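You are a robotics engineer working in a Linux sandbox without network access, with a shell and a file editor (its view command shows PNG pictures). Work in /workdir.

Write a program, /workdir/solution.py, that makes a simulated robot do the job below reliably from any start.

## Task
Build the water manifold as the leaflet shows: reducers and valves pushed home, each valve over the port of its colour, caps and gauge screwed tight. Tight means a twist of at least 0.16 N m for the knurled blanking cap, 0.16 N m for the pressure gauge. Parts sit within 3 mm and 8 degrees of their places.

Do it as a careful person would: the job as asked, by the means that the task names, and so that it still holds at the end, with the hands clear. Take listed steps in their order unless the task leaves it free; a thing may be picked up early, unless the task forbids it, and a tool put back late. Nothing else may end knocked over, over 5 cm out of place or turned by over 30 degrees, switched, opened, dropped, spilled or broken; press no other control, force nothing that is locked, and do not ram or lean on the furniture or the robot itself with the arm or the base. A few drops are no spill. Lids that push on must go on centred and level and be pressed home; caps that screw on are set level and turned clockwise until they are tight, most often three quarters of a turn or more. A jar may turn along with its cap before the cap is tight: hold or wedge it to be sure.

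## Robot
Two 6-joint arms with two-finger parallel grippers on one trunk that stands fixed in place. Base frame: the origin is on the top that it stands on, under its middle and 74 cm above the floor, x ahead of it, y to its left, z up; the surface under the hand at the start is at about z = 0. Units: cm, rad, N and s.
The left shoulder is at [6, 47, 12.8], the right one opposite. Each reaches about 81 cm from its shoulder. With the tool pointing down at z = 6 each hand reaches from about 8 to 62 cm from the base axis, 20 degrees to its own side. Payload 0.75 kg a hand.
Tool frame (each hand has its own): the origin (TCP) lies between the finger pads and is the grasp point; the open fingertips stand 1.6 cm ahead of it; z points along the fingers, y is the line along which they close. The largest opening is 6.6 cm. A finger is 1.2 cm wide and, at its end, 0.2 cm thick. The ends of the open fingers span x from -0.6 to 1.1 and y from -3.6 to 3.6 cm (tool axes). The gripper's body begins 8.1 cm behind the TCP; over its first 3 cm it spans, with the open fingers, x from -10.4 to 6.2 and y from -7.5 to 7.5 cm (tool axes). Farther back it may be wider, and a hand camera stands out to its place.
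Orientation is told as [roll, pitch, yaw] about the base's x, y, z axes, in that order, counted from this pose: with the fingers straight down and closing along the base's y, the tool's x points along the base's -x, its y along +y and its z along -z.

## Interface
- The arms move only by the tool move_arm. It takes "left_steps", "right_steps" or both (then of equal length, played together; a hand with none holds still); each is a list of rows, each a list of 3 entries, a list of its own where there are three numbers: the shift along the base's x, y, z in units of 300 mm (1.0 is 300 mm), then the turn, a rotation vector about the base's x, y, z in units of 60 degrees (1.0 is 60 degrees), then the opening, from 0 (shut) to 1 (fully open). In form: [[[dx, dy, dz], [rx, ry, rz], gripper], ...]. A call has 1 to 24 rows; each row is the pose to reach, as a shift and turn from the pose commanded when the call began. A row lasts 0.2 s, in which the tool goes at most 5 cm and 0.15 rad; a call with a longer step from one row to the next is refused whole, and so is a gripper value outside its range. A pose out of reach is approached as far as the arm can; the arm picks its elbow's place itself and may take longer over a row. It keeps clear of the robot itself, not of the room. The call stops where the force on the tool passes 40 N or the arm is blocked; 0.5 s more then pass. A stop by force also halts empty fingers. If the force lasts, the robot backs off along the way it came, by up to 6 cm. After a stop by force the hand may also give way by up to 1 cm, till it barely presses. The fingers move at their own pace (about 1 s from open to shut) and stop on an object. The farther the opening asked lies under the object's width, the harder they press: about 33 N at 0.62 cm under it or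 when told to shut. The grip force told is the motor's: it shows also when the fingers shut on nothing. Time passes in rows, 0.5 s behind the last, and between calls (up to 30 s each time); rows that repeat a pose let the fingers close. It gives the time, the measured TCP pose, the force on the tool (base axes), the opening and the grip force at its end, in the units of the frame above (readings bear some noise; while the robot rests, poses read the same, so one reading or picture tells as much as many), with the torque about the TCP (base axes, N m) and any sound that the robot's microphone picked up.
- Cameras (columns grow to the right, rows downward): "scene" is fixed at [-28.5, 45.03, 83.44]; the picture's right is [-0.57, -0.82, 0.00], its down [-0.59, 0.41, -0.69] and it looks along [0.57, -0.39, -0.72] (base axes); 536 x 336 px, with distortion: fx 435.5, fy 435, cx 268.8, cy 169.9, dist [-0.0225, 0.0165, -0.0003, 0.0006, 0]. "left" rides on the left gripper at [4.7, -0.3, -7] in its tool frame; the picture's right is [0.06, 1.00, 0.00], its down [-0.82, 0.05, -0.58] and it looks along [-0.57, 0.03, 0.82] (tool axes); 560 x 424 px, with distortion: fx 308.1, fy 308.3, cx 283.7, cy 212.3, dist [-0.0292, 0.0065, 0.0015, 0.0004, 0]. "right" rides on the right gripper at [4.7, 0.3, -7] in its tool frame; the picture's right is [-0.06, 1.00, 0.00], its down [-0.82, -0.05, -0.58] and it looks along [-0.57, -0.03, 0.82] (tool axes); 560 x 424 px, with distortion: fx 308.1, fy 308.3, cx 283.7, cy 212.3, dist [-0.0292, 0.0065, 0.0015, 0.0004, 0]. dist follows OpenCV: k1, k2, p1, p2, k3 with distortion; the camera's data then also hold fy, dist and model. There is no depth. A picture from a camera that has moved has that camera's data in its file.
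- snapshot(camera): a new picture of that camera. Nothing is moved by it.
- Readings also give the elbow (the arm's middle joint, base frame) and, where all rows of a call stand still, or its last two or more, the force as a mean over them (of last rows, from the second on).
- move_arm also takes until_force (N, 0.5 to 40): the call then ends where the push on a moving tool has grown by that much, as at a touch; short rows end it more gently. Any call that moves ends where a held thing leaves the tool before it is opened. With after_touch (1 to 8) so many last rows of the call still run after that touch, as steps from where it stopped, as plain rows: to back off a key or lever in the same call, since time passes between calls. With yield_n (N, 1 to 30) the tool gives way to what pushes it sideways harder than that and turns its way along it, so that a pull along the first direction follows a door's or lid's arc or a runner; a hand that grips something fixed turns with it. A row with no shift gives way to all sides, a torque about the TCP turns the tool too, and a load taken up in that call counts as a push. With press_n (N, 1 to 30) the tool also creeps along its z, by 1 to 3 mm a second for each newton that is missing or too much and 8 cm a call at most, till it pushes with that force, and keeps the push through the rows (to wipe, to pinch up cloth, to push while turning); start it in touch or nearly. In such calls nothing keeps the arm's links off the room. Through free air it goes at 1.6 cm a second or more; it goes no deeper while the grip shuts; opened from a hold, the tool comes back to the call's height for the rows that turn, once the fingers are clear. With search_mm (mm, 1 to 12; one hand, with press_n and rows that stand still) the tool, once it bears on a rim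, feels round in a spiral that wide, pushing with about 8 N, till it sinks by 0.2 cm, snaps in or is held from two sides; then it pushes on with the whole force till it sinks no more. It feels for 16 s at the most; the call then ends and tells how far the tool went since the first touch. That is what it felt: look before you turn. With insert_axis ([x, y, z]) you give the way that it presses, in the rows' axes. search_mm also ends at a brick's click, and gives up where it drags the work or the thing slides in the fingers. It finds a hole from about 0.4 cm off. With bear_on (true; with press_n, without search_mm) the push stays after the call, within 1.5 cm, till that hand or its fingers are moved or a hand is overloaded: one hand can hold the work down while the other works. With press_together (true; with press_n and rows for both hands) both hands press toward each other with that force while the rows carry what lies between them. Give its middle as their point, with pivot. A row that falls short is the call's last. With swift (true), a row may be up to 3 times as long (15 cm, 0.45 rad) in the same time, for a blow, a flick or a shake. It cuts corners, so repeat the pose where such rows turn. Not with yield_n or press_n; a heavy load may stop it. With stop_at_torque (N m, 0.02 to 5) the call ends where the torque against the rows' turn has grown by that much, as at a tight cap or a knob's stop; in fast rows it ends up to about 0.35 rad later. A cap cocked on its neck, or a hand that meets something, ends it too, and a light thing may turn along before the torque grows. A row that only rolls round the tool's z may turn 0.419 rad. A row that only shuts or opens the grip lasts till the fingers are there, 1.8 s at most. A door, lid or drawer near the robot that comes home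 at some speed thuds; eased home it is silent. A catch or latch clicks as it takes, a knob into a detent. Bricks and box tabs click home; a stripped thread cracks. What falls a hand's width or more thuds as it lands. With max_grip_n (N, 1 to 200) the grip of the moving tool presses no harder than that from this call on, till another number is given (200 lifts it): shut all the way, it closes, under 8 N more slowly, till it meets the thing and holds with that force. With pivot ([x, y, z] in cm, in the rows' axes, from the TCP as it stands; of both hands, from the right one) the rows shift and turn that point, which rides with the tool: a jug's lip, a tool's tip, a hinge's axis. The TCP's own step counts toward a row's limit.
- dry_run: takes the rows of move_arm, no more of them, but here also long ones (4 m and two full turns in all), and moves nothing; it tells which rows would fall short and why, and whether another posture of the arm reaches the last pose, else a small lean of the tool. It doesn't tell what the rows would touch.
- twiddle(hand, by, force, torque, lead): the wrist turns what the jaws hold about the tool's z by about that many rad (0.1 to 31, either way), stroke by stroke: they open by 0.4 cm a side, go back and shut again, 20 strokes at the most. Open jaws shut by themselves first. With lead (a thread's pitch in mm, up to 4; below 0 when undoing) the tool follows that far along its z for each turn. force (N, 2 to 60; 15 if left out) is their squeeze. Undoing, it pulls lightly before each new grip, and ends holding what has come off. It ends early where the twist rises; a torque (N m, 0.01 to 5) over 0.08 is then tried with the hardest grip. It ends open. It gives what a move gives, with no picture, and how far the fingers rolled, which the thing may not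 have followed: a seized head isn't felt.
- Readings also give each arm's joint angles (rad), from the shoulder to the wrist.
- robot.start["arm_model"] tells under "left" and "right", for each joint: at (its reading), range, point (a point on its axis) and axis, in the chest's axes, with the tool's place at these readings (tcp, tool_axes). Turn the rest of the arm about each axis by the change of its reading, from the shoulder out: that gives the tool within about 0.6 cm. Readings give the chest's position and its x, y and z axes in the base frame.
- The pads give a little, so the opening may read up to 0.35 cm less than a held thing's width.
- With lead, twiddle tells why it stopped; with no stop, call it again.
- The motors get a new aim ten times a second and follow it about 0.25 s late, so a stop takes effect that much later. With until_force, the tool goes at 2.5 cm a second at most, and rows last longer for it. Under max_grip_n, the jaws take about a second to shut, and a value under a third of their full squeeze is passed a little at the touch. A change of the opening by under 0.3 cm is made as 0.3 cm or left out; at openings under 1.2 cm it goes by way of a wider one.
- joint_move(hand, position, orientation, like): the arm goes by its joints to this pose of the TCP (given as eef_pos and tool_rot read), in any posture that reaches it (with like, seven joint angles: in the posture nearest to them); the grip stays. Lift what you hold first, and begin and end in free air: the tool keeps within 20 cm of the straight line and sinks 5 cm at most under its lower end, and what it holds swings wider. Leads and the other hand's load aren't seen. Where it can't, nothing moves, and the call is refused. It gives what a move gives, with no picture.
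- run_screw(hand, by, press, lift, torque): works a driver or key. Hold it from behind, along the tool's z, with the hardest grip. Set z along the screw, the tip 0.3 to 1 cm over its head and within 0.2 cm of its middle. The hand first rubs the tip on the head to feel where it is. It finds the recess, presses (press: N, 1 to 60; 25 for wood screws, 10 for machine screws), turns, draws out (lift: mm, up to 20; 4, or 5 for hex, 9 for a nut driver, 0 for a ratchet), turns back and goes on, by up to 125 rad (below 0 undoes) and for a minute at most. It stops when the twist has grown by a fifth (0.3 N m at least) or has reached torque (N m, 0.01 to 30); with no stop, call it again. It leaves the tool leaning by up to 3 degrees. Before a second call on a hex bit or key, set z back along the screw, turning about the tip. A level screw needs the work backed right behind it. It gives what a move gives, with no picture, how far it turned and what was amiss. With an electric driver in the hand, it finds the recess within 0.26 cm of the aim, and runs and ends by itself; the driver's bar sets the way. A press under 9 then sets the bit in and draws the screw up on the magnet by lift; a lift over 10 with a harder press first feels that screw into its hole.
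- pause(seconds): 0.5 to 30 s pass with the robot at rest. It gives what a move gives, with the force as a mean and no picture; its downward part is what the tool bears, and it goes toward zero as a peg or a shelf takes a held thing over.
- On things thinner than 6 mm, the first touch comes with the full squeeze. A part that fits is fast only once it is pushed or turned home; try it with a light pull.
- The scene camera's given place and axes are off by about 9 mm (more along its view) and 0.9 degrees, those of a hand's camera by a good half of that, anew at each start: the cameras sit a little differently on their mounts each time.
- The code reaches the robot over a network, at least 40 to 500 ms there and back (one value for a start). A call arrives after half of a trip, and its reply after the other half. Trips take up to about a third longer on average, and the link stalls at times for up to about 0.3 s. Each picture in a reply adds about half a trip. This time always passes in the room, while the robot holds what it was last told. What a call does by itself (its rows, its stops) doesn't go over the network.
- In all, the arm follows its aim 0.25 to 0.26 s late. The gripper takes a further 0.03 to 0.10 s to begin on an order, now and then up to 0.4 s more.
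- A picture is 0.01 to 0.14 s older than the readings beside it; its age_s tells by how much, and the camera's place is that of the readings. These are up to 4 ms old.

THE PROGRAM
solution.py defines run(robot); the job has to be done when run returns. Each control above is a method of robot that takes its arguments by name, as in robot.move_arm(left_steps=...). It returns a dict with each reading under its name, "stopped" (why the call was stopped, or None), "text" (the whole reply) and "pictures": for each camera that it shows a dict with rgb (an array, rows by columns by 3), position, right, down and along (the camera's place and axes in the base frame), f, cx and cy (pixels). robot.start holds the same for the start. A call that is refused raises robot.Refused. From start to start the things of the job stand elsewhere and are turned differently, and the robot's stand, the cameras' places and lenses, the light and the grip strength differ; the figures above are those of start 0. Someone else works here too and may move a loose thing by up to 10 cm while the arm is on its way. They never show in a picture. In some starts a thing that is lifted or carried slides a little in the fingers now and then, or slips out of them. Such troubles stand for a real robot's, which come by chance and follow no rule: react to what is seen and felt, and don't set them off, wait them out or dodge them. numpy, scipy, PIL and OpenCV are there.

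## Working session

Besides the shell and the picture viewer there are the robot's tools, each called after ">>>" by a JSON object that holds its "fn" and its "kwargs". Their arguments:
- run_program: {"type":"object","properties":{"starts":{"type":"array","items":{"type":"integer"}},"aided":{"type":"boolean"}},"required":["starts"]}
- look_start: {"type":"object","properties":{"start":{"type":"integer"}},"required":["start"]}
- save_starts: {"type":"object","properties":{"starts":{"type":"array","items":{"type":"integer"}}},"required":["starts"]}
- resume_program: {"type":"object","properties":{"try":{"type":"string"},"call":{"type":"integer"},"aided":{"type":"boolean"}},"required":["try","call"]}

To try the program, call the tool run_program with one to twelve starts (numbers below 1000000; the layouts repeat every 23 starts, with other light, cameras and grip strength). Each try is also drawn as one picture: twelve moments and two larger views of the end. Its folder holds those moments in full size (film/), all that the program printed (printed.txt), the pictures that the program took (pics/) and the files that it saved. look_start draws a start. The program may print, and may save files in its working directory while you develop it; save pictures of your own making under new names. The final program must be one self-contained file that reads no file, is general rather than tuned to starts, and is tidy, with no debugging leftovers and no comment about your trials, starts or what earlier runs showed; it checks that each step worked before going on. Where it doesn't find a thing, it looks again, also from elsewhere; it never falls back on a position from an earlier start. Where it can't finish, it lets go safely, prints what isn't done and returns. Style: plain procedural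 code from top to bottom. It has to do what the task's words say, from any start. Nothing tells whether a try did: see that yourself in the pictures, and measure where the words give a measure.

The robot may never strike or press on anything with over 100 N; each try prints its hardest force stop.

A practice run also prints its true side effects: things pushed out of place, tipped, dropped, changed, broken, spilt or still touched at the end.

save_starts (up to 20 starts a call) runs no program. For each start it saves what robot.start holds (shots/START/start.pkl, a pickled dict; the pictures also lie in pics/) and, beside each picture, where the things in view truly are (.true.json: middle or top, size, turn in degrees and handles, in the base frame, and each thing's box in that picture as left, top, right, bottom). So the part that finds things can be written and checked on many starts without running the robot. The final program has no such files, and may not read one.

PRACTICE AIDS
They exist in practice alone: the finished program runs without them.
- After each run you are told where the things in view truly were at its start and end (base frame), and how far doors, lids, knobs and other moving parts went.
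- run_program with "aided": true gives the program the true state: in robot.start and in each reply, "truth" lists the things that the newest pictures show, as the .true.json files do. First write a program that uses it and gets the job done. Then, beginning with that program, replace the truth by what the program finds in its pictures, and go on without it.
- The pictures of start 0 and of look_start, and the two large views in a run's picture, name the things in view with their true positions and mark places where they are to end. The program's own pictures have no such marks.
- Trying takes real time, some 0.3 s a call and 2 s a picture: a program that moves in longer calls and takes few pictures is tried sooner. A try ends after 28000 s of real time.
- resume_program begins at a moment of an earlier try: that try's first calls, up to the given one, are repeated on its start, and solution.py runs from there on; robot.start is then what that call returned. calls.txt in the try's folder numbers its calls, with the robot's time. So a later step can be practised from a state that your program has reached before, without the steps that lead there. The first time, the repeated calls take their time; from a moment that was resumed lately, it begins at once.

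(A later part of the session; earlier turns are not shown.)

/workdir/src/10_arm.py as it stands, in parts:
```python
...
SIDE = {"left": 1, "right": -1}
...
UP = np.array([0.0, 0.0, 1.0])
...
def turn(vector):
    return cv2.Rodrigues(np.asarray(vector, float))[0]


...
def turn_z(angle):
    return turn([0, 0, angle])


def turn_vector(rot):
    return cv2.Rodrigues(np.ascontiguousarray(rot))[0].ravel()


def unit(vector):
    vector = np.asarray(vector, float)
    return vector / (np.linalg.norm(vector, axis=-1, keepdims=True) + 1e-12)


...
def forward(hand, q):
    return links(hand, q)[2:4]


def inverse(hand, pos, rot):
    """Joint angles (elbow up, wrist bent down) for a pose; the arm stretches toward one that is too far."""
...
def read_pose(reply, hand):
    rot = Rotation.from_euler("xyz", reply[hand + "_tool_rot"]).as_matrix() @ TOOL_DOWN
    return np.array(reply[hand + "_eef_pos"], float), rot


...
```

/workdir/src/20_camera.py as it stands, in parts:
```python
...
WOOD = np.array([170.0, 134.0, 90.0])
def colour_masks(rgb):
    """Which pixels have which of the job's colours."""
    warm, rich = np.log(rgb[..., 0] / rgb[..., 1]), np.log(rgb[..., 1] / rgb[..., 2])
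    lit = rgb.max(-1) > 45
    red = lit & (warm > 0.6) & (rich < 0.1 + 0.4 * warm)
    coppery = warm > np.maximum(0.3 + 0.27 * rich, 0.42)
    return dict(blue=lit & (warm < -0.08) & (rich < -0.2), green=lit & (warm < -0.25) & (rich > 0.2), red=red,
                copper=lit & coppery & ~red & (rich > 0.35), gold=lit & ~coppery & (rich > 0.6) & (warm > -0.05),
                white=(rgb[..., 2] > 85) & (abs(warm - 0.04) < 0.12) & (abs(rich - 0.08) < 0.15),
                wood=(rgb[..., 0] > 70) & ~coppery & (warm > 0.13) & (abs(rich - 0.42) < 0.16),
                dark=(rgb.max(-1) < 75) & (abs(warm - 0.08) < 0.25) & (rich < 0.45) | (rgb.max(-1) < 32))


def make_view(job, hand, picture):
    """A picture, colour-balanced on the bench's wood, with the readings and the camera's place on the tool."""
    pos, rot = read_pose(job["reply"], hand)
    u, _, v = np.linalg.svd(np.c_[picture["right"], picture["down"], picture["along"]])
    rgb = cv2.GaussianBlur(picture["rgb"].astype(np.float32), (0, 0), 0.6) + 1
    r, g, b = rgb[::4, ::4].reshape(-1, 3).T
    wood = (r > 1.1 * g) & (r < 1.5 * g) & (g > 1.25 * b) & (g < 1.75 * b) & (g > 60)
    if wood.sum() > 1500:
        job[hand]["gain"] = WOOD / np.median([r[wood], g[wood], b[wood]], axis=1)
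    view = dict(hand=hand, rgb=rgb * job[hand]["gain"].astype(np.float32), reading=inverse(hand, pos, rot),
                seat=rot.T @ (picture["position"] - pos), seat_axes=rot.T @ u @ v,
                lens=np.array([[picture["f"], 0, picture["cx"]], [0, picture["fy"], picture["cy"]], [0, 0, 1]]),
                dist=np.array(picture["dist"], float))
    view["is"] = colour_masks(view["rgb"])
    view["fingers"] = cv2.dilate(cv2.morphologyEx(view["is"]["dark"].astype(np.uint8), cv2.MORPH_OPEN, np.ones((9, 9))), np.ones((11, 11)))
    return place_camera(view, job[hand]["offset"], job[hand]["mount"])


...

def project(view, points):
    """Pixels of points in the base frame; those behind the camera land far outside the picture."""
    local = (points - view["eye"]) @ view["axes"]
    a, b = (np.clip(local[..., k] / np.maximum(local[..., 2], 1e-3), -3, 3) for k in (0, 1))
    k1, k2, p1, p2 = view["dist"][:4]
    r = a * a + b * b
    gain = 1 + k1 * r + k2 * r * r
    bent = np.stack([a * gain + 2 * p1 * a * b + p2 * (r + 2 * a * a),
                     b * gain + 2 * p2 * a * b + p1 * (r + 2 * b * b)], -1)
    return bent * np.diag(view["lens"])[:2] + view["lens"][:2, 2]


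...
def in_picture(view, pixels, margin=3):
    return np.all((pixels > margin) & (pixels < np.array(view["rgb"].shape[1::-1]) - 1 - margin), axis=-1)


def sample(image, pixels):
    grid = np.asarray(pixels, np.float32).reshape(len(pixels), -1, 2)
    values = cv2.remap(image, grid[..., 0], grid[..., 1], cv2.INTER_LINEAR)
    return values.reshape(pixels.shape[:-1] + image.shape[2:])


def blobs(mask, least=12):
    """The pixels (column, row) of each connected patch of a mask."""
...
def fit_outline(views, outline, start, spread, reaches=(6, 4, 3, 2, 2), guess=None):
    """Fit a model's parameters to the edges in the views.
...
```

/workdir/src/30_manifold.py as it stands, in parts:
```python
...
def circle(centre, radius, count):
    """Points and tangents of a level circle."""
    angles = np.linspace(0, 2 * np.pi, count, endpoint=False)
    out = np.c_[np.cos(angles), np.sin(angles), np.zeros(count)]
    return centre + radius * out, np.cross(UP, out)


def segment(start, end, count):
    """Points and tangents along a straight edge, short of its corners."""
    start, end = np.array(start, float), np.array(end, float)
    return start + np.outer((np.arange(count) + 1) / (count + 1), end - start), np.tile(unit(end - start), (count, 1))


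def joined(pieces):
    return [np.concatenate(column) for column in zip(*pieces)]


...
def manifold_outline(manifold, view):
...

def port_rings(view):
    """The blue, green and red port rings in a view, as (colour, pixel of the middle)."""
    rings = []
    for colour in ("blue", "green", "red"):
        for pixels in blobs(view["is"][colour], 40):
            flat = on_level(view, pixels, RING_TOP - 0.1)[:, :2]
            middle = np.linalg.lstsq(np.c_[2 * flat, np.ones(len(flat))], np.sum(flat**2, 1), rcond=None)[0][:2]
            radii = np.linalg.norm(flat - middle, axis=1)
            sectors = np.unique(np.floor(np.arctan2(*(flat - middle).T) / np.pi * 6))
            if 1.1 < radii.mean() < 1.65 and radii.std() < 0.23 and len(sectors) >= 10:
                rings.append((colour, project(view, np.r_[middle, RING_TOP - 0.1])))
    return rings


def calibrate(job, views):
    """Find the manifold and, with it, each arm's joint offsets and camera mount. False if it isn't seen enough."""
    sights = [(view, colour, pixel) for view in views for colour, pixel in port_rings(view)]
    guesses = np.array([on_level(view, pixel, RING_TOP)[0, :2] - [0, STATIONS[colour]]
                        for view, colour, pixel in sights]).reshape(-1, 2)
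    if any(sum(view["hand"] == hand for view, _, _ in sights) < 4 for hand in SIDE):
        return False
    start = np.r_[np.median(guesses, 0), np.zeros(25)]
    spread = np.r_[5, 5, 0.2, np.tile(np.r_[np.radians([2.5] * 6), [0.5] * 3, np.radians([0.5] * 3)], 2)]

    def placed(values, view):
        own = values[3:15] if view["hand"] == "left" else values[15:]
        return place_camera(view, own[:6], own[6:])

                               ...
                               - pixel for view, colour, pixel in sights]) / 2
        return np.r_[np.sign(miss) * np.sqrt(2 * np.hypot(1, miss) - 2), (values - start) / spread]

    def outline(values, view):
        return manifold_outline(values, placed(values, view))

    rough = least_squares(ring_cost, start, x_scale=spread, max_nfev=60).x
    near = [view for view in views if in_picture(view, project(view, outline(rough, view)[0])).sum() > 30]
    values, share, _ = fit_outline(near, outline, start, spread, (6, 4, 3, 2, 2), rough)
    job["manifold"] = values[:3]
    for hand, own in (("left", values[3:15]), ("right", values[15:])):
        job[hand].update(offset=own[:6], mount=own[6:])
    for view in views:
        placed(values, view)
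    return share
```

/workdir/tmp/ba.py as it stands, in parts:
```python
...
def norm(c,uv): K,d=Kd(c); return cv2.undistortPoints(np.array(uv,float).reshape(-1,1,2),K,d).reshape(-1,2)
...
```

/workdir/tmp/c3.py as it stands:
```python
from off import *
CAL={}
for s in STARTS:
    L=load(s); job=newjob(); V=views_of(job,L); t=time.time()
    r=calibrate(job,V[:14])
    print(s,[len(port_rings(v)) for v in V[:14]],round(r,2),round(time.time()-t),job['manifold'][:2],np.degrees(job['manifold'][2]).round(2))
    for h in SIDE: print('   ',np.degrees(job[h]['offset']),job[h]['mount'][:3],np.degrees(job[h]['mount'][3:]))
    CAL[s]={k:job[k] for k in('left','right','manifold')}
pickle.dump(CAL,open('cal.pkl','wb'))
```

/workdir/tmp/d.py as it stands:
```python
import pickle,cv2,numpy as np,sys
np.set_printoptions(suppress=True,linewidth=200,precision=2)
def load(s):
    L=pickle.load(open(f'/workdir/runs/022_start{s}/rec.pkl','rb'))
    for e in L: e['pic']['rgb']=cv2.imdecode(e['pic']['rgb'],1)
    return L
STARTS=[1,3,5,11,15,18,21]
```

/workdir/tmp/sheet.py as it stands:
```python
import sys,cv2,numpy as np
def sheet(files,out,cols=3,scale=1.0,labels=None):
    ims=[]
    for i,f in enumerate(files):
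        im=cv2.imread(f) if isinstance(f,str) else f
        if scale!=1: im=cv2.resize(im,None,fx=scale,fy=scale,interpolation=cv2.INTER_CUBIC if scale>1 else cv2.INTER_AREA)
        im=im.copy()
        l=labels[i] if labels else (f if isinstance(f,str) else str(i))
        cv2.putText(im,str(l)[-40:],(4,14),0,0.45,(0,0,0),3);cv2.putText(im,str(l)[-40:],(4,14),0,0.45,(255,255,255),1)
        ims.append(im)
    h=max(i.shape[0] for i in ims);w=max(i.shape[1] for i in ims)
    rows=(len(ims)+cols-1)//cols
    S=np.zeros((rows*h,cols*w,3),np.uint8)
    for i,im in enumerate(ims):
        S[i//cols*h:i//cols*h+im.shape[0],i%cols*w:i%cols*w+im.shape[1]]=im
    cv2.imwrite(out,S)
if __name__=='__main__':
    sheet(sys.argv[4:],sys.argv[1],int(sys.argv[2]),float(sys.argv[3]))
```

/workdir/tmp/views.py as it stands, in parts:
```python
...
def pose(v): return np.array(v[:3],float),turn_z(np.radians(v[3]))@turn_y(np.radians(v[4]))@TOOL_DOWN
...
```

View /workdir/tmp/a.png

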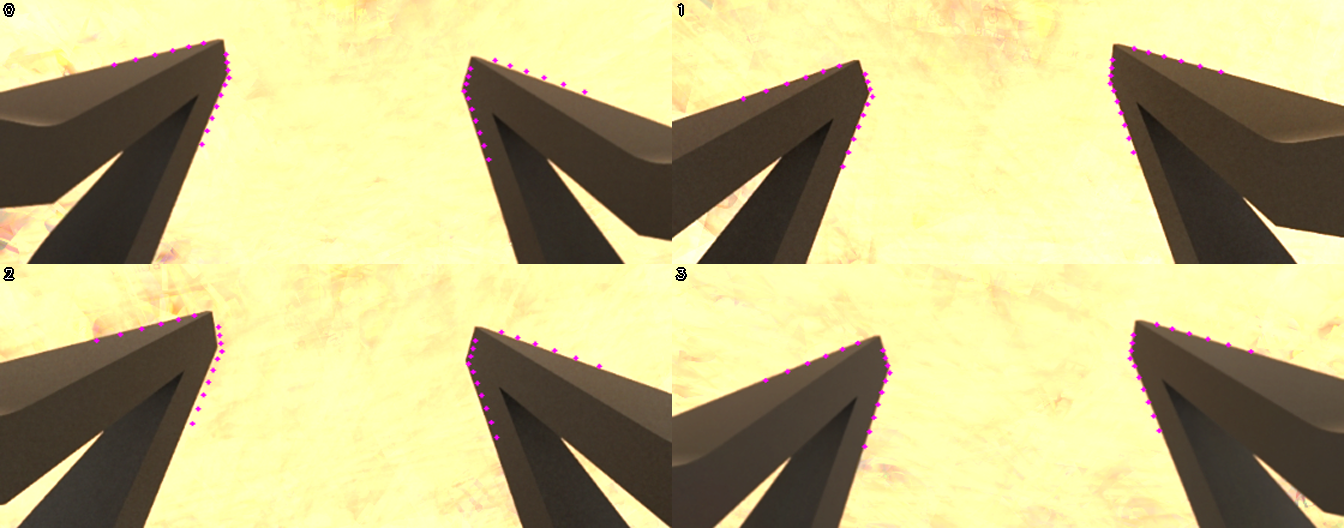

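```bash
cd /workdir && python3 - <<'E'
s=open('src/20_camera.py').read()
a=s.index('def make_view'); b=s.index('def project')
s=s[:a]+'''def take_picture(job, hand):
    """A picture from a hand's camera, colour-balanced on the bench's wood, with the camera's place as told."""
    picture = job["robot"].snapshot(camera=hand)["pictures"][hand]
    rgb = cv2.GaussianBlur(picture["rgb"].astype(np.float32), (0, 0), 0.6) + 1
    r, g, b = rgb[::4, ::4].reshape(-1, 3).T
    wood = (r > 1.1 * g) & (r < 1.5 * g) & (g > 1.25 * b) & (g < 1.75 * b) & (g > 60)
    if wood.sum() > 1500:
        job[hand]["gain"] = WOOD / np.median([r[wood], g[wood], b[wood]], axis=1)
    rgb *= job[hand]["gain"].astype(np.float32)
    u, _, v = np.linalg.svd(np.c_[picture["right"], picture["down"], picture["along"]])
    pos, rot = read_pose(job["reply"], hand)
    return dict(hand=hand, rgb=rgb, masks=colour_masks(rgb), told=(np.array(picture["position"]), u @ v),
                seat=np.r_[rot.T @ (picture["position"] - pos), turn_vector(rot.T @ u @ v)],
                width=job["reply"][hand + "_grip_width"], dist=np.array(picture["dist"], float),
                lens=np.array([[picture["f"], 0, picture["cx"]], [0, picture["fy"], picture["cy"]], [0, 0, 1]]))


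def seat_camera(view, seat):
    """Reckon the joint readings from the camera's told place, which is finer than the encoders' steps."""
    rot = view["told"][1] @ turn(seat[3:]).T
    view.update(seat=seat, seat_axes=turn(seat[3:]), reading=inverse(view["hand"], view["told"][0] - rot @ seat[:3], rot))


def place_camera(view, offset, mount):
    """Set the tool's and the camera's true places from the joint offsets and the error of the camera's mount."""
    pos, rot = view["tool"] = forward(view["hand"], view["reading"] + offset)
    view["eye"] = pos + rot @ (view["seat"][:3] + mount[:3])
    view["axes"] = rot @ turn(mount[3:]) @ view["seat_axes"]
    return view


def finger_edges(width, side, length):
    """In the tool's frame: the corners of a fingertip, and where its two long edges lie that far behind it."""
    y = width / 2 + 0.06
    return np.array([[-0.27 - 0.17 * length, y, 1.6 - length], [-0.27, y, 1.6], [0.77, y, 1.6], [0.77, y + 0.19, 1.6],
                     [0.77 + 0.18 * length, y + 0.19 + 0.5 * length, 1.6 - length]]) * [1, side, 1]


def mask_fingers(view, grow=9):
    pos, rot = view["tool"]
    mask = np.zeros(view["rgb"].shape[:2], np.uint8)
    for side in (1, -1):
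        corners = np.r_[finger_edges(view["width"], side, 4.5), finger_edges(view["width"], side, 7.0)[:1]]
        pixels = project(view, corners @ rot.T + pos)
        outer = pixels[4] + 3 * (pixels[4] - pixels[3])
        cv2.fillConvexPoly(mask, cv2.convexHull(np.r_[pixels, [outer, outer + [0, 900]]].astype(np.int32)), 1)
    view["fingers"] = cv2.dilate(mask, np.ones((grow, grow)))


def look(job, hand):
    view = take_picture(job, hand)
    seat_camera(view, job[hand]["seat"])
    mask_fingers(place_camera(view, job[hand]["offset"], job[hand]["mount"]))
    return view


'''+s[b:]
open('src/20_camera.py','w').write(s)
s=open('src/30_manifold.py').read()
s=s.replace('view["is"]','view["masks"]')
s=s.replace('''    sights = [(view, colour''','''    for hand in SIDE:
        job[hand]["seat"] = np.mean([view["seat"] for view in views if view["hand"] == hand], 0)
    for view in views:
        seat_camera(view, job[view["hand"]]["seat"])
        place_camera(view, np.zeros(6), np.zeros(6))
    sights = [(view, colour''')
s=s.replace('''    values, share, _ = fit_outline(near, outline, start, spread, (6, 4, 3, 2, 2), rough)
''','''    for view in views:
        mask_fingers(placed(rough, view), 25)
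    values = fit_outline(near, outline, start, spread, (6, 4, 3), rough)[0]
    for hand in SIDE:
        own = [view for view in views if view["hand"] == hand]
        fingers = np.median([view["rgb"] for view in own], 0)
        near += [dict(own[0], rgb=fingers, fingers=0 * own[0]["fingers"], only_fingers=True)] * FW
    if FW: values, share, _ = fit_outline(near, outline, start, spread, (10, 5, 3, 2, 2), values)
    else: values, share, _ = fit_outline(near, outline, start, spread, (2, 2), values)
''').replace('''        return manifold_outline(values, placed(values, view))
''','''        placed(values, view)
        return finger_outline(view) if "only_fingers" in view else manifold_outline(values, view)
''').replace('''    for view in views:
        placed(values, view)
    return''','''    for view in views:
        mask_fingers(placed(values, view))
    return''').replace('''def port_rings''','''def finger_outline(view):
    edges = [finger_edges(view["width"], side, 3.0) for side in (1, -1)]
    points, tangents = joined([segment(edge[k], edge[k + 1], 10) for edge in edges for k in (0, 1, 3)])
    return points @ view["tool"][1].T + view["tool"][0], tangents @ view["tool"][1].T, np.ones(len(points), bool)


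def port_rings''')
s+="FW=0\n"
open('src/30_manifold.py','w').write(s)
E
cd tmp; cat > off.py <<'E'
from d import *
import glob,time
from sheet import sheet
for f in sorted(glob.glob('/workdir/src/*.py')): exec(compile(open(f).read(),f,'exec'))
class Fake:
    def snapshot(s,camera): return dict(pictures={camera:s.pic})
def newjob(): return dict({h:dict(offset=np.zeros(6),mount=np.zeros(6),gain=np.ones(3),grip=1.) for h in SIDE},robot=Fake())
def views_of(job,L):
    V=[]
    for e in L:
        job['reply']=e['r']; job['robot'].pic=e['pic']; V.append((look if 'seat' in job[e['h']] else take_picture)(job,e['h']))
    return V
def img(v): return np.clip(v['rgb'][:,:,::-1],0,255).astype(np.uint8).copy()
def ready(s):
    L=load(s); job=newjob(); job.update(pickle.load(open('/workdir/tmp/cal.pkl','rb'))[s]); return L,job,views_of(job,L)
def dots(im,uv,col=(255,0,255),k=1,r=20):
    for u in uv: cv2.circle(im,tuple(int(t) for t in ((np.clip(u,-999,2000)+.5)*k-.5)*16),r,col,-1,16,4)
    return im
E
sed -i 's/\[len(port_rings(v)) for v in V\[:14\]\],//' c3.py; python3 c3.py | grep -v '^ '
cat > c7.py <<'E'
from off import *
W=[]
for s in STARTS:
    L,job,V=ready(s)
    for h in SIDE:
        U=[v for v in V if v['hand']==h]; v=dict(U[0]); v['rgb']=np.median([v['rgb'] for v in U],0).astype(np.float32); v['m']=v['fingers']; v['fingers']=v['fingers']*0; W.append(v)
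def outline(x,v):
    w,xf,sf,xo,w2,so=x; P=[]
    for s in (1,-1):
        P+=[segment([xf,s*w2,1.6],[xo,s*w2,1.6],8),segment([xf,s*w,1.6],[xf-sf*3,s*w,-1.4],8),segment([xo,s*3.55,1.6],[xo+so*3,s*(3.55+.5*3),-1.4],8)]
    P,T=joined(P); p,R=v['tool']; return P@R.T+p,T@R.T,np.ones(len(P),bool)
x,sh,n=fit_outline(W,outline,[3.36,-.27,.17,.77,3.36,.18],[.0001,1,1,1,1,1],(14,14,14,14)); print(x.round(3),sh,n)
E
python3 c7.py
```

```text
1 0.9 8 [28.15 -1.37] -0.65
3 0.9 7 [28.82 -0.81] 0.27
5 0.9 7 [28.5   8.75] -0.34
11 0.86 7 [22.7  -5.67] -0.11
15 0.81 6 [16.71  9.62] 1.27
18 0.86 8 [28.67  8.81] -0.35
21 0.86 7 [28.16 -0.78] 0.33
[ 3.36 -0.24  0.17  0.78  3.34  0.18] 0.4262295081967213 286
```

```bash
cd /workdir && sed -i 's/width \/ 2 + 0.06/width \/ 2 + 0.05/; s/-0.27 - 0.17/-0.24 - 0.17/; s/\[-0.27, y, 1.6\]/[-0.24, y, 1.6]/; s/0\.77/0.78/g; s/y + 0.19/y + 0.2/g' src/20_camera.py && cat > src/40_parts.py <<'E'


# ---------------------------------------------------------------- the parts

# Each part's frame has its origin in the middle and z toward its upper end; a valve's lever is on its +x side.
# A shape is a list of cylinders on that axis: (from z, to z, radius).
SHAPES = dict(reducer=[(-3.7, 0.1, 1.1), (0.4, 3.7, 0.75)], valve=[(-2.8, 1.6, 1.35), (1.6, 2.8, 1.28)],
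              cap=[(-0.8, 0.8, 1.6)], gauge=[(-0.4, 1.6, 2.5)])
LEVER = np.array([[2.15, -0.7, -1.3], [2.65, 0.7, 1.3]])
LEVER_DROOP = np.radians(13)
REST_HEIGHT = dict(reducer=1.1, valve=1.35, cap=0.8, gauge=1.6)


def inside_part(kind, points, shrink=0.05):
    radius, z = np.hypot(points[..., 0], points[..., 1]), points[..., 2]
    inside = np.any([(radius < r - shrink) & (z > low + shrink) & (z < high - shrink)
                     for low, high, r in SHAPES[kind]], 0)
    if kind == "valve":
        inside |= np.all((points > LEVER[0] + shrink) & (points < LEVER[1] - shrink), -1)
    return inside


def part_outline(kind, pos, rot, view):
    """The rims, flanks and lever edges of a part at a pose, and which of them the part itself doesn't hide."""
    eye = (view["eye"] - pos) @ rot
    far = np.hypot(eye[0], eye[1])
    pieces = [circle([0, 0, 1.6], 2.22, 36)] if kind == "gauge" else []
    for low, high, radius in SHAPES[kind]:
        pieces += [circle([0, 0, z], radius - 0.03, 28) for z in (low, high)]
        for side in (1, -1):
            angle = np.arctan2(eye[1], eye[0]) + side * np.arccos(min(radius / far, 1))
            x, y = radius * np.cos(angle), radius * np.sin(angle)
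            pieces.append(segment([x, y, low], [x, y, high], int(5 * (high - low))))
    if kind == "valve":
        for x in LEVER[:, 0]:
            corners = [[x, LEVER[j, 1], LEVER[k, 2]] for j, k in ((0, 0), (1, 0), (1, 1), (0, 1))]
            pieces += [segment(corners[k - 1], corners[k], count) for k, count in enumerate((10, 4, 10, 4))]
    points, tangents = joined(pieces)
    sight = unit(eye - points)
    rays = points[:, None] + np.array([0.15, 0.3, 0.6, 1.0, 1.5, 2.2, 3.0, 4.0])[:, None] * sight[:, None]
    visible = ~inside_part(kind, rays).any(1) & (abs(np.sum(tangents * sight, 1)) < 0.96)
    return points @ rot.T + pos, tangents @ rot.T, visible


def fit_part(views, kind, pose, axes, shift, tilt, reaches=(8, 5, 3, 2, 2)):
    """Refine a part's pose on its edges; it may shift (cm) and tilt (degrees) about that much on the given axes."""
    def moved(values):
        return pose[0] + axes @ values[:3], turn(axes @ values[3:]) @ pose[1]

    values, share, met = fit_outline(views, lambda values, view: part_outline(kind, *moved(values), view),
                                     np.zeros(6), np.r_[shift, np.radians(tilt)], reaches)
    return moved(values), share if met > 15 else 0.0


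def resting_pose(kind, place, heading, side=1):
    """A part on the bench: caps and the gauge stand, the others lie with their upper end along the heading."""
    pos = np.r_[place[:2], REST_HEIGHT[kind]]
    if kind in ("cap", "gauge"):
        return pos, np.eye(3)
    droop = LEVER_DROOP if kind == "valve" else 0.0
    lever = np.array([0, side * np.cos(droop), -np.sin(droop)])
    return pos, turn_z(heading) @ np.c_[lever, np.cross([1, 0, 0], lever), [1, 0, 0]]


def fit_resting(views, kind, pose):
    along = pose[1][:, 2 if kind in ("reducer", "valve") else 0] * [1, 1, 0]
    axes = np.c_[unit(along), np.cross(UP, unit(along)), UP]
    tilt = dict(reducer=[0.01, 0.3, 8], valve=[2, 0.3, 8]).get(kind, [0.01] * 3)
    return fit_part(views, kind, pose, axes, [0.5, 0.5, 0.03], tilt)
E
cd tmp; cat >> off.py <<'E'
def tkind(t):
    n=t['name']; return 'reducer' if 'reducer' in n else 'valve' if 'valve' in n else 'cap' if 'blanking' in n else 'gauge' if 'gauge' in n else None
def tpose(t):
    k=tkind(t); c=np.array(t['centre']); y=np.radians(t['yaw'])
    if k=='valve': return resting_pose(k,c-.63*turn_z(y)[:,0],y-np.pi/2)
    return resting_pose(k,c,y)
def target(e,v):
    p,R=v['tool']; return min([t for t in e['truth'] if tkind(t)],key=lambda t:np.linalg.norm(t['centre']-(p+9.5*R[:,2])))
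def crop(v,kind,pose,k=3,half=60):
    P,T,vis=part_outline(kind,*pose,v); im=dots(cv2.resize(img(v),None,fx=k,fy=k,interpolation=cv2.INTER_CUBIC),project(v,P[vis]),k=k)
    c=(project(v,pose[0])*k).astype(int); return cv2.getRectSubPix(im,(int(2*half*k),int(2*half*k)),(float(c[0]),float(c[1])))
E
cat > c8.py <<'E'
from off import *
import off
for fw in map(int,sys.argv[1:]):
  off.FW=fw; CAL={}; ALL=[]; ims=[]
  for s in STARTS:
    L=load(s); job=newjob(); V=views_of(job,L[:14]); calibrate(job,V); CAL[s]={k:job[k] for k in('left','right','manifold')}
    V+=views_of(job,L[14:]); E=[]
    for e,v in zip(L[14:],V[14:]):
        t=target(e,v); k=tkind(t); p0=tpose(t); p,sh=fit_resting([v],k,p0)
        d=p[0]-p0[0]; E.append(np.r_[d,v['tool'][1].T@d,np.degrees(turn_vector(p[1]@p0[1].T))@p0[1],sh]); ALL.append((k,E[-1]))
        if s==11: ims.append(crop(v,k,p,2,65))
    E=np.array(E); print(s,'mean',E.mean(0)[:3],'max',abs(E).max(0)[:3],'minshare',E[:,-1].min().round(2))
  for k in SHAPES:
    E=np.array([e for kk,e in ALL if kk==k]); print(fw,k,E.mean(0),E.std(0))
pickle.dump(CAL,open('cal.pkl','wb')); sheet(ims,'a.png',6,1)
E
python3 c8.py 0 2
```

```text
1 mean [ 0.23 -0.2  -0.02] max [0.81 0.65 0.08] minshare 0.25
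3 mean [ 0.29 -0.02 -0.01] max [0.87 0.51 0.03] minshare 0.28
5 mean [ 0.34 -0.17 -0.03] max [0.6  0.49 0.1 ] minshare 0.34
11 mean [-0.23  0.31 -0.02] max [0.38 0.44 0.08] minshare 0.41
15 mean [-0.2  -0.02  0.  ] max [0.45 0.44 0.02] minshare 0.0
18 mean [ 0.33 -0.24 -0.03] max [0.79 0.72 0.1 ] minshare 0.2
21 mean [0.11 0.28 0.  ] max [0.44 0.59 0.07] minshare 0.21
0 reducer [ 0.09  0.03 -0.02  0.03  0.04  0.03  0.06 -0.18  0.    0.48] [0.26 0.23 0.03 0.28 0.21 0.04 0.12 3.2  0.   0.2 ]
0 valve [ 0.06 -0.03 -0.02 -0.    0.01  0.03 -0.01  1.19  1.6   0.62] [0.3  0.34 0.05 0.32 0.32 0.05 0.35 1.54 5.24 0.16]
0 cap [ 0.24 -0.03 -0.02 -0.21  0.02  0.03  0.    0.    0.    0.57] [0.42 0.29 0.02 0.38 0.36 0.02 0.   0.   0.   0.21]
0 gauge [ 0.08 -0.01  0.01 -0.17 -0.07 -0.    0.    0.    0.    0.55] [0.26 0.24 0.03 0.19 0.25 0.03 0.   0.   0.   0.32]
1 mean [ 0.2  -0.26  0.  ] max [0.81 0.63 0.07] minshare 0.0
3 mean [ 0.28  0.   -0.01] max [0.89 0.5  0.03] minshare 0.0
5 mean [ 0.31 -0.16 -0.03] max [0.58 0.45 0.11] minshare 0.37
11 mean [-0.26  0.3  -0.02] max [0.4  0.42 0.07] minshare 0.41
15 mean [-0.23  0.08 -0.01] max [0.67 0.47 0.08] minshare 0.0
18 mean [ 0.06 -0.23 -0.02] max [0.61 0.59 0.07] minshare 0.41
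21 mean [ 0.25  0.19 -0.01] max [0.61 0.56 0.07] minshare 0.12
2 reducer [ 0.07  0.05 -0.03  0.02  0.03  0.03  0.09 -0.75 -0.    0.48] [0.23 0.22 0.02 0.26 0.19 0.03 0.11 3.05 0.   0.2 ]
2 valve [-0.01 -0.02 -0.01  0.    0.02  0.02 -0.09  1.55  1.28  0.62] [0.32 0.32 0.05 0.34 0.29 0.05 0.37 1.49 4.16 0.15]
2 cap [ 0.21 -0.05 -0.02 -0.2  -0.02  0.03  0.    0.    0.    0.51] [0.39 0.3  0.01 0.37 0.33 0.02 0.   0.   0.   0.25]
2 gauge [ 0.04 -0.07  0.02 -0.07 -0.14 -0.02  0.    0.    0.    0.56] [0.34 0.3  0.02 0.34 0.26 0.03 0.   0.   0.   0.3 ]
```

View /workdir/tmp/a.png

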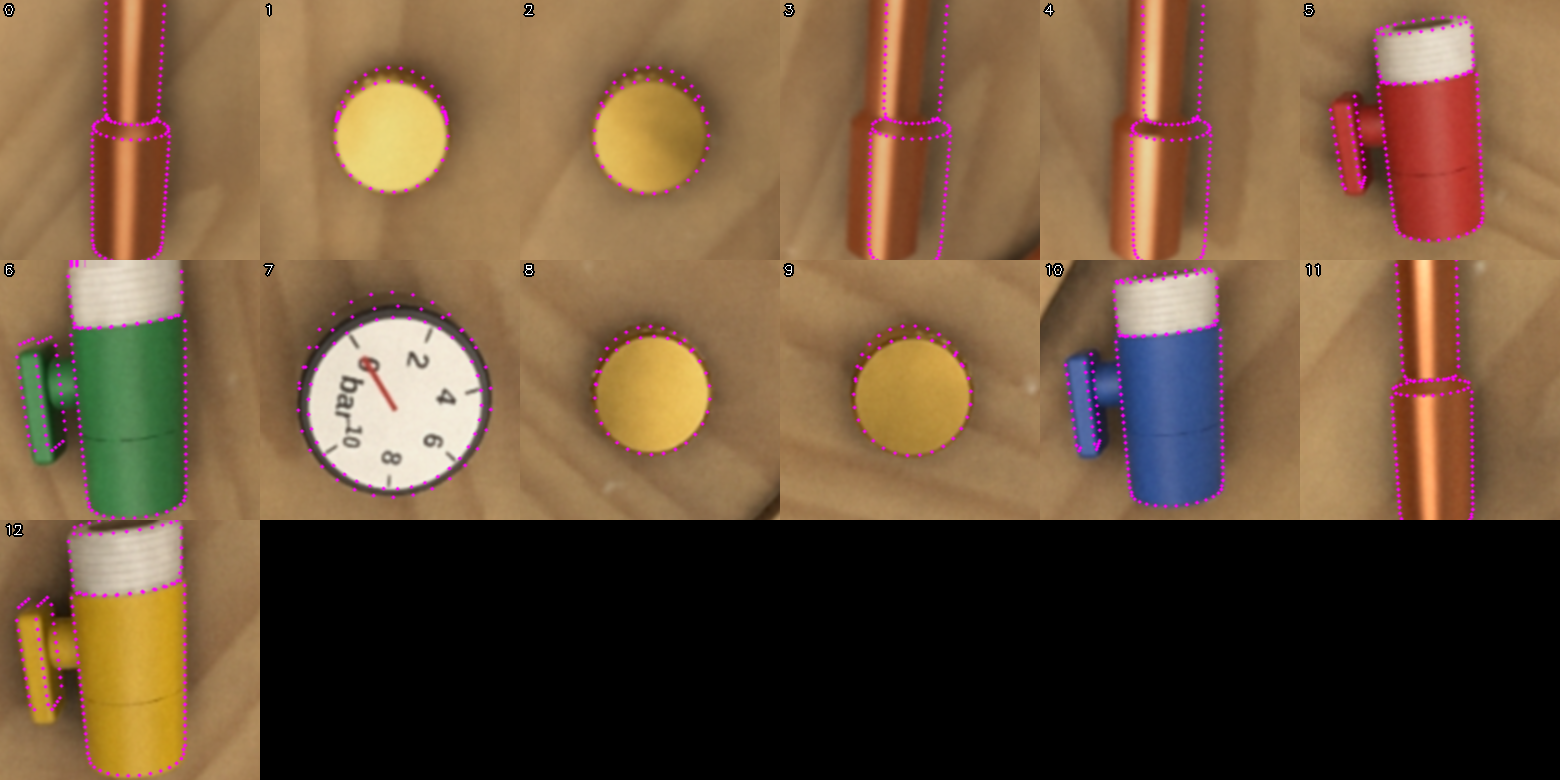

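```bash
cd /workdir/tmp; cat > c9.py <<'E'
from off import *
for s in (1,3,18):
    L,job,V=ready(s); print(s,job['manifold'])
    for e,v in zip(L[14:],V[14:]):
        t=target(e,v); k=tkind(t); p0=tpose(t)
        p,sh=max([fit_resting([v],k,(p0[0]+[a,b,0],p0[1])) for a in(-.3,.3) for b in (-.3,.3)],key=lambda r:r[1])
        print('  ',e['h'][0],k[:3],p0[0][:2].round(0),(p[0]-p0[0])[:2],round(sh,2),end=';')
    print()
E
python3 c9.py
```

```text
1 [28.28 -1.54 -0.01]
   l red [ 4. 20.] [ 0.29 -0.47] 0.86;   l red [ 7. 31.] [ 0.66 -0.32] 0.84;   l cap [32. 43.] [ 1.18 -0.42] 0.75;   l cap [33. 28.] [ 0.87 -0.6 ] 0.73;   l red [35. 35.] [0.66 0.06] 0.37;   l gau [35. 18.] [ 0.58 -0.69] 0.93;   l cap [42.  4.] [ 0.15 -0.5 ] 0.68;   l red [45. 15.] [ 0.39 -0.68] 0.42;   r cap [ 19. -46.] [-0.3  -0.58] 0.48;   r val [20. -5.] [ 0.11 -0.35] 0.59;   r val [ 42. -35.] [-0.23 -0.68] 0.77;   r val [42. -8.] [-0.01 -0.6 ] 0.7;   r val [ 43. -24.] [-0.1  -0.65] 0.71;
3 [28.84 -0.79  0.01]
   l val [20.  3.] [0.72 0.12] 0.73;   l red [31. 23.] [0.74 0.15] 0.67;   l cap [32. 32.] [0.68 0.19] 0.66;   l red [35. 13.] [-0.22  0.1 ] 0.45;   l cap [44.  5.] [0.73 0.45] 0.65;   r val [  6. -28.] [0.36 0.03] 0.45;   r red [16. -7.] [ 0.45 -0.13] 0.53;   r cap [ 22. -32.] [0.89 0.16] 0.52;   r cap [ 31. -34.] [0.9  0.14] 0.62;   r red [39. -5.] [0.78 0.34] 0.69;   r val [ 48. -40.] [1.   0.23] 0.72;   r val [49. -3.] [0.8  0.31] 0.81;   r gau [ 58. -29.] [0.95 0.3 ] 0.98;
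18 [28.33  8.6  -0.02]
   l red [13. 24.] [ 0.59 -0.1 ] 0.85;   l cap [19.  7.] [ 0.24 -0.2 ] 0.68;   l red [38. 24.] [ 0.52 -0.46] 0.93;   l cap [39. 30.] [ 0.61 -0.5 ] 0.7;   l red [39. 18.] [ 0.5  -0.45] 0.86;   l red [41. 11.] [ 0.34 -0.47] 0.85;   r val [12. -8.] [ 0.11 -0.08] 0.8;   r val [ 12. -18.] [-0.11 -0.1 ] 0.71;   r cap [20. -4.] [ 0.13 -0.23] 0.8;   r val [ 21. -28.] [-0.4  -0.27] 0.76;   r cap [ 32. -21.] [-0.23 -0.39] 0.8;   r gau [ 42. -34.] [-0.54 -0.48] 0.49;   r val [ 45. -18.] [-0.31 -0.57] 0.75;
```

```bash
cd /workdir && python3 - <<'E'
s=open('src/20_camera.py').read()
s=s.replace('''gold=lit & ~coppery & (rich > 0.6) & (warm > -0.05),''','''gold=lit & ~coppery & (warm > -0.05) & ((rich > 0.6) | glint),''').replace('''    return dict(blue=''','''    glint = (rgb[..., 1] > 190) & (rich > 0.25 + 1.3 * warm)
    return dict(blue=''')
open('src/20_camera.py','w').write(s)
E
cat > src/50_find.py <<'E'


# ---------------------------------------------------------------- finding things

BENCH = (-10.0, 74.0, -64.0, 64.0)
PAINT = dict(blue="blue", green="green", red="red", yellow="gold", reducer="copper", cap="gold", gauge="white")


def kind_of(name):
    return "valve" if name in COLOURS else name


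def level_grid(area, cell, height):
    xs, ys = np.arange(area[0], area[1], cell), np.arange(area[2], area[3], cell)
    return np.stack(np.broadcast_arrays(xs[:, None], ys[None], float(height)), -1)


def crosses_box(points, eye, low, high):
    """Whether the line from each point to the eye passes through a box."""
    step = eye - points + 1e-9
    near, far = (low - points) / step, (high - points) / step
    return np.maximum(np.minimum(near, far).max(-1), 0) < np.minimum(np.maximum(near, far).min(-1), 1)


def top_view(job, views, grid):
    """For each colour, the share of the views that show it at each point of a level grid; NaN where none sees it."""
    names = ("blue", "green", "red", "copper", "gold", "white", "wood")
    total, weight = np.zeros(grid.shape[:2] + (len(names),), np.float32), np.zeros(grid.shape[:2], np.float32)
    centre, axes = np.r_[job["manifold"][:2], 0], turn_z(job["manifold"][2])
    for view in views:
        pixels = project(view, grid)
        cells = in_picture(view, pixels)
        points, (columns, rows) = grid[cells], np.rint(pixels[cells]).astype(int).T
        hidden = crosses_box((points - centre) @ axes, (view["eye"] - centre) @ axes, [-2.2, -19, 0], [2.2, 19, job["height"]])
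        sight = view["eye"] - points
        worth = (~hidden & (view["fingers"][rows, columns] == 0)) * sight[:, 2] ** 3 / np.sum(sight**2, 1) ** 2.5
        total[cells] += worth[:, None] * np.stack([view["masks"][name][rows, columns] for name in names], 1)
        weight[cells] += worth * np.where(view["masks"]["dark"][rows, columns], 0.3, 1)
    return {name: total[..., k] / np.where(weight > 0, weight, np.nan) for k, name in enumerate(names)}


def stencils(kind, heading, cell):
    """A resting part seen from above: the cells of its colour, of its white neck, and around it."""
    reach = int(5.0 / cell)
    x, y = np.mgrid[-reach:reach + 1, -reach:reach + 1] * cell
    along, across = x * np.cos(heading) + y * np.sin(heading), abs(y * np.cos(heading) - x * np.sin(heading))
    if kind in ("cap", "gauge"):
        out = np.hypot(x, y) - (1.6 if kind == "cap" else 2.2)
    else:
        out = np.min([np.maximum(abs(along - (low + high) / 2) - (high - low) / 2, across - radius)
                      for low, high, radius in SHAPES[kind]], 0)
    neck = (kind == "valve") & (along > 1.6)
    return [(mask / max(mask.sum(), 1)).astype(np.float32)
            for mask in ((out < 0) & ~neck, (out < 0) & neck, (out > 0) & (out < 0.7))]


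def best_matches(maps, name, cell, count):
    """The places and headings where a part's stencil fits the top view best, as (score, row, column, heading)."""
    kind = kind_of(name)
    own, white = np.nan_to_num(maps[PAINT[name]], nan=0.3), np.nan_to_num(maps["white"], nan=0.3)
    headings = np.radians(np.arange(0, 360, 7.5)) if kind in ("reducer", "valve") else [0.0]
    shapes = [stencils(kind, heading, cell) for heading in headings]
    found, reach = [], len(shapes[0][0]) // 2
    for pixels in blobs(np.nan_to_num(maps[PAINT[name]]) > 0.5, int(1.5 / cell**2)):
        (left, top), (right, bottom) = np.maximum(pixels.min(0) - reach, 0), pixels.max(0) + reach + 1
        window = np.s_[top:bottom, left:right]
        scores = np.array([cv2.filter2D(own[window], -1, body - neck - around) if kind != "valve" else
                           cv2.filter2D(own[window], -1, 0.8 * body - 0.2 * neck - 0.6 * around)
                           + cv2.filter2D(white[window], -1, 0.45 * neck - 0.4 * around) - 0.2
                           for body, neck, around in shapes])
        for _ in range(count):
            k, i, j = np.unravel_index(scores.argmax(), scores.shape)
            found.append((scores[k, i, j], top + i, left + j, headings[k]))
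            scores[:, max(i - reach // 3, 0):i + reach // 3 + 1, max(j - reach // 3, 0):j + reach // 3 + 1] = -1
    return sorted(found, reverse=True)


def spine(part, step=0.5):
    """Balls (x, y, z, radius) that together fill out a part."""
    pos, rot = part["pose"]
    kind = kind_of(part["name"])
    if kind in ("cap", "gauge"):
        low, high, radius = SHAPES[kind][0]
        half = (high - low) / 2
        balls = [[*point, 1.15 * half] for point in circle([0, 0, low + half], radius - half, 12)[0]]
    else:
        balls = [[0, 0, z, radius + 0.05] for low, high, radius in SHAPES[kind]
                 for z in np.arange(low + 0.5 * radius, high - 0.5 * radius + step / 2, step)]
    if kind == "valve":
        balls += [[2.3, y, z, 0.45] for y in (-0.35, 0.35) for z in (-1, -0.35, 0.35, 1)]
    balls = np.array(balls)
    return np.c_[balls[:, :3] @ rot.T + pos, balls[:, 3]]


def gap_between(balls, others):
    return np.min(np.linalg.norm(balls[:, None, :3] - others[:, :3], axis=2) - balls[:, 3:] - others[:, 3])


def find_parts(job, views, area=BENCH, cell=0.2):
    """The loose parts that the views show in an area of the bench, the best matches first."""
    grid = level_grid(area, cell, 1.25)
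    low, high = top_view(job, views, grid), top_view(job, views, grid + 1.95 * UP)
    matches = [(score + 0.15 * (name in COLOURS), name, grid[i, j], heading) for name in PAINT
               for score, i, j, heading in best_matches(high if name == "gauge" else low, name, cell,
                                                        2 if name in ("reducer", "cap") else 1) if score > 0.3]
    parts = []
    for score, name, place, heading in sorted(matches, key=lambda match: -match[0]):
        options = [dict(name=name, score=score, pose=resting_pose(kind_of(name), place, heading, side)) for side in (1, -1)]
        levers = [np.nanmean(np.r_[0, sample(low[PAINT[name]], (spine(part)[-8:, 1::-1] - grid[0, 0, 1::-1]) / cell)])
                  for part in options]
        part = options[int(name in COLOURS and levers[1] > levers[0])]
        if all(gap_between(spine(part), spine(other)) > -0.7 for other in parts):
            parts.append(part)
    return parts
E
cd tmp; cat >> off.py <<'E'
def tname(t): k=tkind(t); return t['name'].split()[0] if k=='valve' else k
def truths(L):
    T={}
    for e in L:
        for t in e['truth']:
            if tkind(t): T[t['name'],tuple(np.round(t['centre']))]=t
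    return list(T.values())
def mapimg(m):
    C=dict(blue=(255,60,0),green=(0,200,0),red=(0,0,255),copper=(0,110,220),gold=(0,230,230),white=(255,255,255),wood=(70,90,110))
    im=sum(np.nan_to_num(m[k])[...,None]*np.array(c) for k,c in C.items()); im[np.isnan(m['wood'])]=(90,0,90); return np.clip(im,0,255).astype(np.uint8)[::-1,::-1].copy()
E
cat > c10.py <<'E'
from off import *
ims=[]
for s in STARTS:
    L,job,V=ready(s); job['height']=7.6; t0=time.time(); P=find_parts(job,V[:14]); T=truths(L); o=[]; n=0
    for p in P:
        t=min(T,key=lambda t:np.linalg.norm(tpose(t)[0]-p['pose'][0])+9*(tname(t)!=p['name'])); d=np.linalg.norm(tpose(t)[0]-p['pose'][0])
        ok=d<2 and tname(t)==p['name']; n+=ok; ang=np.degrees(np.linalg.norm(turn_vector(tpose(t)[1].T@p['pose'][1])))
        o.append('%s %.2f%s'%(p['name'][:3],p['score'],('' if ang<9 else '(%d)'%ang) if ok else ' FALSE%s'%p['pose'][0][:2].round()))
    print(s,n,len(T),round(time.time()-t0),', '.join(o))
    ims.append(mapimg(top_view(job,V[:14],level_grid(BENCH,.25,1.25))))
sheet(ims[:6],'a.png',3,1,STARTS)
E
python3 c10.py
```

```text
1 13 13 4 red 0.94, gre 0.79, cap 0.78, gau 0.77, yel 0.75, cap 0.73, cap 0.70, blu 0.69, red 0.67, red 0.66, gre 0.60 FALSE[ 74. -43.], cap 0.60, gau 0.57 FALSE[ 46. -64.], gau 0.55 FALSE[ 30. -64.], red 0.53(172), red 0.48, gau 0.44 FALSE[25. -8.], gau 0.40 FALSE[-7. 38.], gau 0.37 FALSE[57. 26.], gau 0.37 FALSE[ 63. -49.]
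3 13 13 4 red 0.97, yel 0.85, gre 0.82, gau 0.78, red 0.76, cap 0.75, gre 0.73 FALSE[ 73. -44.], blu 0.72, cap 0.72, red 0.72, red 0.70, cap 0.68, cap 0.62, red 0.59, gau 0.47 FALSE[74. 37.], gau 0.40 FALSE[ 63. -50.], gau 0.39 FALSE[-7. 38.], gau 0.34 FALSE[ 22. -63.], gau 0.32 FALSE[56.  3.]
5 13 13 4 red 0.93, gre 0.93, yel 0.92, blu 0.90, gau 0.80, cap 0.80, cap 0.74, red 0.74, cap 0.71, gre 0.70 FALSE[ 71. -34.], gre 0.69 FALSE[ 72. -40.], cap 0.68, red 0.64, red 0.58, red 0.57, gau 0.56 FALSE[ 16. -53.], gau 0.42 FALSE[ 69. -12.], gau 0.40 FALSE[ -7. -39.], gau 0.34 FALSE[ 66. -33.]
11 13 13 3 gre 0.90, yel 0.90, blu 0.87, red 0.86, gau 0.79, cap 0.74, cap 0.74, cap 0.72, cap 0.65, red 0.62, red 0.54, red 0.52, red 0.50(172), yel 0.48 FALSE[ 55. -25.], gau 0.44 FALSE[ 49. -34.], gau 0.36 FALSE[66. -9.], gau 0.35 FALSE[ 59. -45.], gau 0.33 FALSE[74. -7.], gau 0.32 FALSE[-1.  4.]
15 13 13 4 gre 0.94, blu 0.90, red 0.83, red 0.81, red 0.77, yel 0.76, red 0.71, red 0.70, gau 0.70, cap 0.68, cap 0.66, cap 0.62, gre 0.61 FALSE[ 63. -25.], cap 0.55, gre 0.51 FALSE[ 71. -34.], gau 0.51 FALSE[ 65. -57.], gau 0.47 FALSE[65. 40.], gau 0.44 FALSE[ 68. -23.], gau 0.42 FALSE[70.  1.], gau 0.38 FALSE[ 57. -26.], gau 0.35 FALSE[ 59. -54.], gau 0.31 FALSE[ 30. -53.]
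18 13 13 4 gre 0.97, blu 0.94, red 0.89, red 0.86, cap 0.80, red 0.78, gau 0.77, cap 0.76, red 0.74, red 0.74, cap 0.73, gre 0.72 FALSE[ 74. -37.], gre 0.71 FALSE[ 70. -33.], cap 0.71, yel 0.63, gau 0.53 FALSE[ 74. -23.], gau 0.49 FALSE[ 41. -55.], gau 0.46 FALSE[ 57. -55.], gau 0.41 FALSE[1. 5.], red 0.41 FALSE[ 13. -62.], gau 0.40 FALSE[55. 34.], red 0.40 FALSE[ 40. -58.], gau 0.39 FALSE[ -8. -38.], red 0.36 FALSE[ 34. -62.], gau 0.33 FALSE[ 15. -53.]
21 13 13 4 red 0.91, blu 0.89, yel 0.88, gre 0.81, gau 0.81, cap 0.79, cap 0.77, cap 0.74, red 0.72, cap 0.69, red 0.57(94), red 0.54, gau 0.51 FALSE[ 55. -26.], red 0.51, yel 0.49 FALSE[74. 17.], gau 0.44 FALSE[ 35. -64.], gau 0.37 FALSE[-7. 38.], gau 0.37 FALSE[ 64. -51.], gau 0.32 FALSE[0. 4.]
```

View /workdir/tmp/a.png

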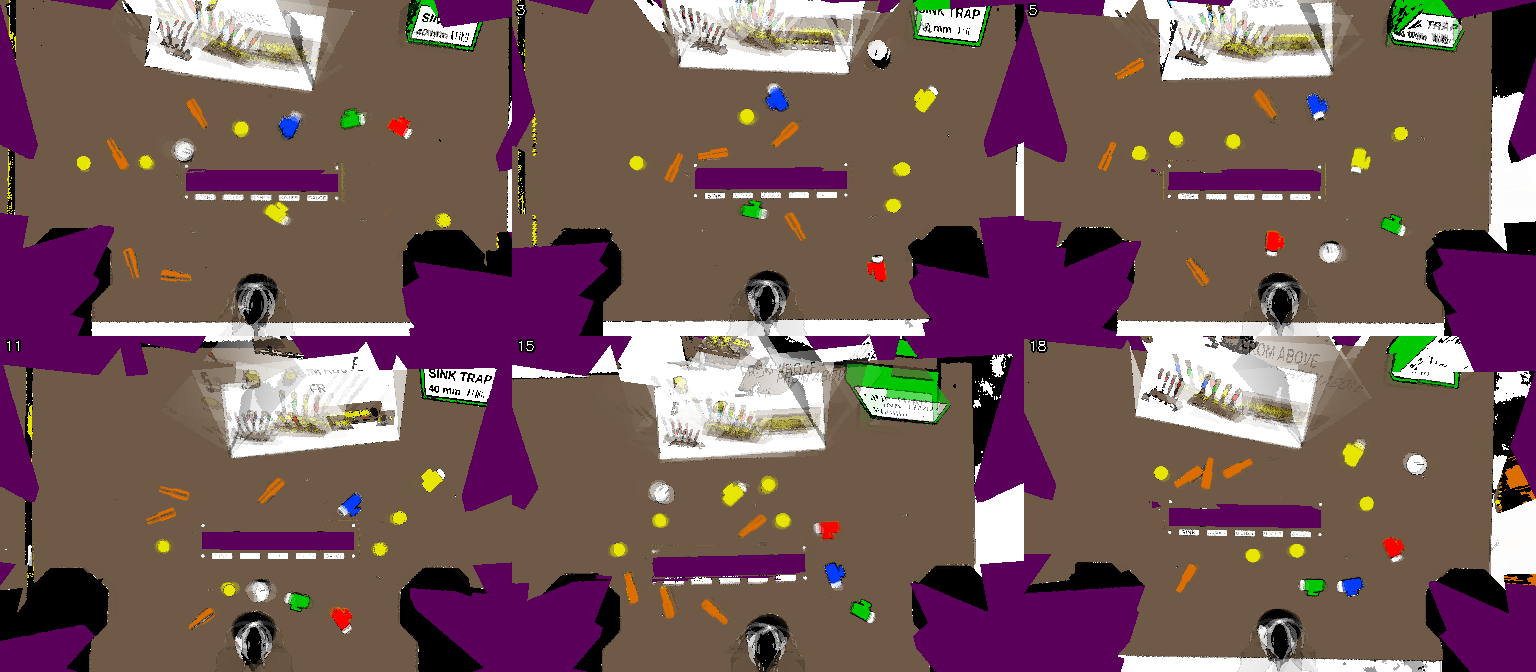

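```bash
cd /workdir/tmp; cat > c11.py <<'E'
from off import *
L,job,V=ready(3); v=V[0]; p,R=v['tool']; eye=R.T@(v['eye']-p)
def ray(px):
    P=np.array(px,float)/1.4+[0,100]; f=cv2.undistortPoints(P.reshape(-1,1,2),v['lens'],v['dist'])[:,0]; return np.c_[f,np.ones(len(f))]@v['axes'].T@R
for nm,px in dict(crease=[(243,70),(150,121),(50,178)],far=[(252,110),(180,290),(115,450)],hole=[(214,139),(120,210),(2,293),(75,450)]).items():
    d=ray(px); print(nm,(eye+d*((-3.35-eye[1])/d[:,1])[:,None]).tolist().__repr__() and (eye+d*((-3.35-eye[1])/d[:,1])[:,None]).round(2).tolist())
d=ray([(240,69),(120,100),(2,128)])
for k in (.18,.3,.45):
    t=(.78+k*1.6-eye[0]-k*eye[2])/(d[:,0]+k*d[:,2]); print(k,(eye+d*t[:,None]).round(2).tolist())
E
python3 c11.py; ls ../runs/015_start0/pics | head -30 | tr '\n' ' '
```

```text
crease [[0.86, -3.35, 1.36], [1.73, -3.35, -2.28], [2.13, -3.35, -4.0]]
far [[-0.19, -3.35, 1.56], [-0.96, -3.35, -2.82], [-1.27, -3.35, -4.91]]
hole [[0.39, -3.35, -0.6], [1.16, -3.35, -3.35], [1.64, -3.35, -4.89], [-0.48, -3.35, -5.21]]
0.18 [[0.78, -3.49, 1.58], [1.22, -4.66, -0.83], [1.46, -5.45, -2.2]]
0.3 [[0.79, -3.48, 1.57], [1.85, -3.86, -1.98], [2.3, -4.11, -3.47]]
0.45 [[-2.89, -6.48, 9.75], [4.73, -0.25, -7.17], [4.7, -0.27, -7.12]]
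073_left.json 073_left.png 077_left.json 077_left.png 081_right.json 081_right.png 091_right.json 091_right.png 094_right.json 094_right.png 100_right.json 100_right.png 104_right.json 104_right.png 107_right.json 107_right.png 109_right.json 109_right.png 111_right.json 111_right.png 
```

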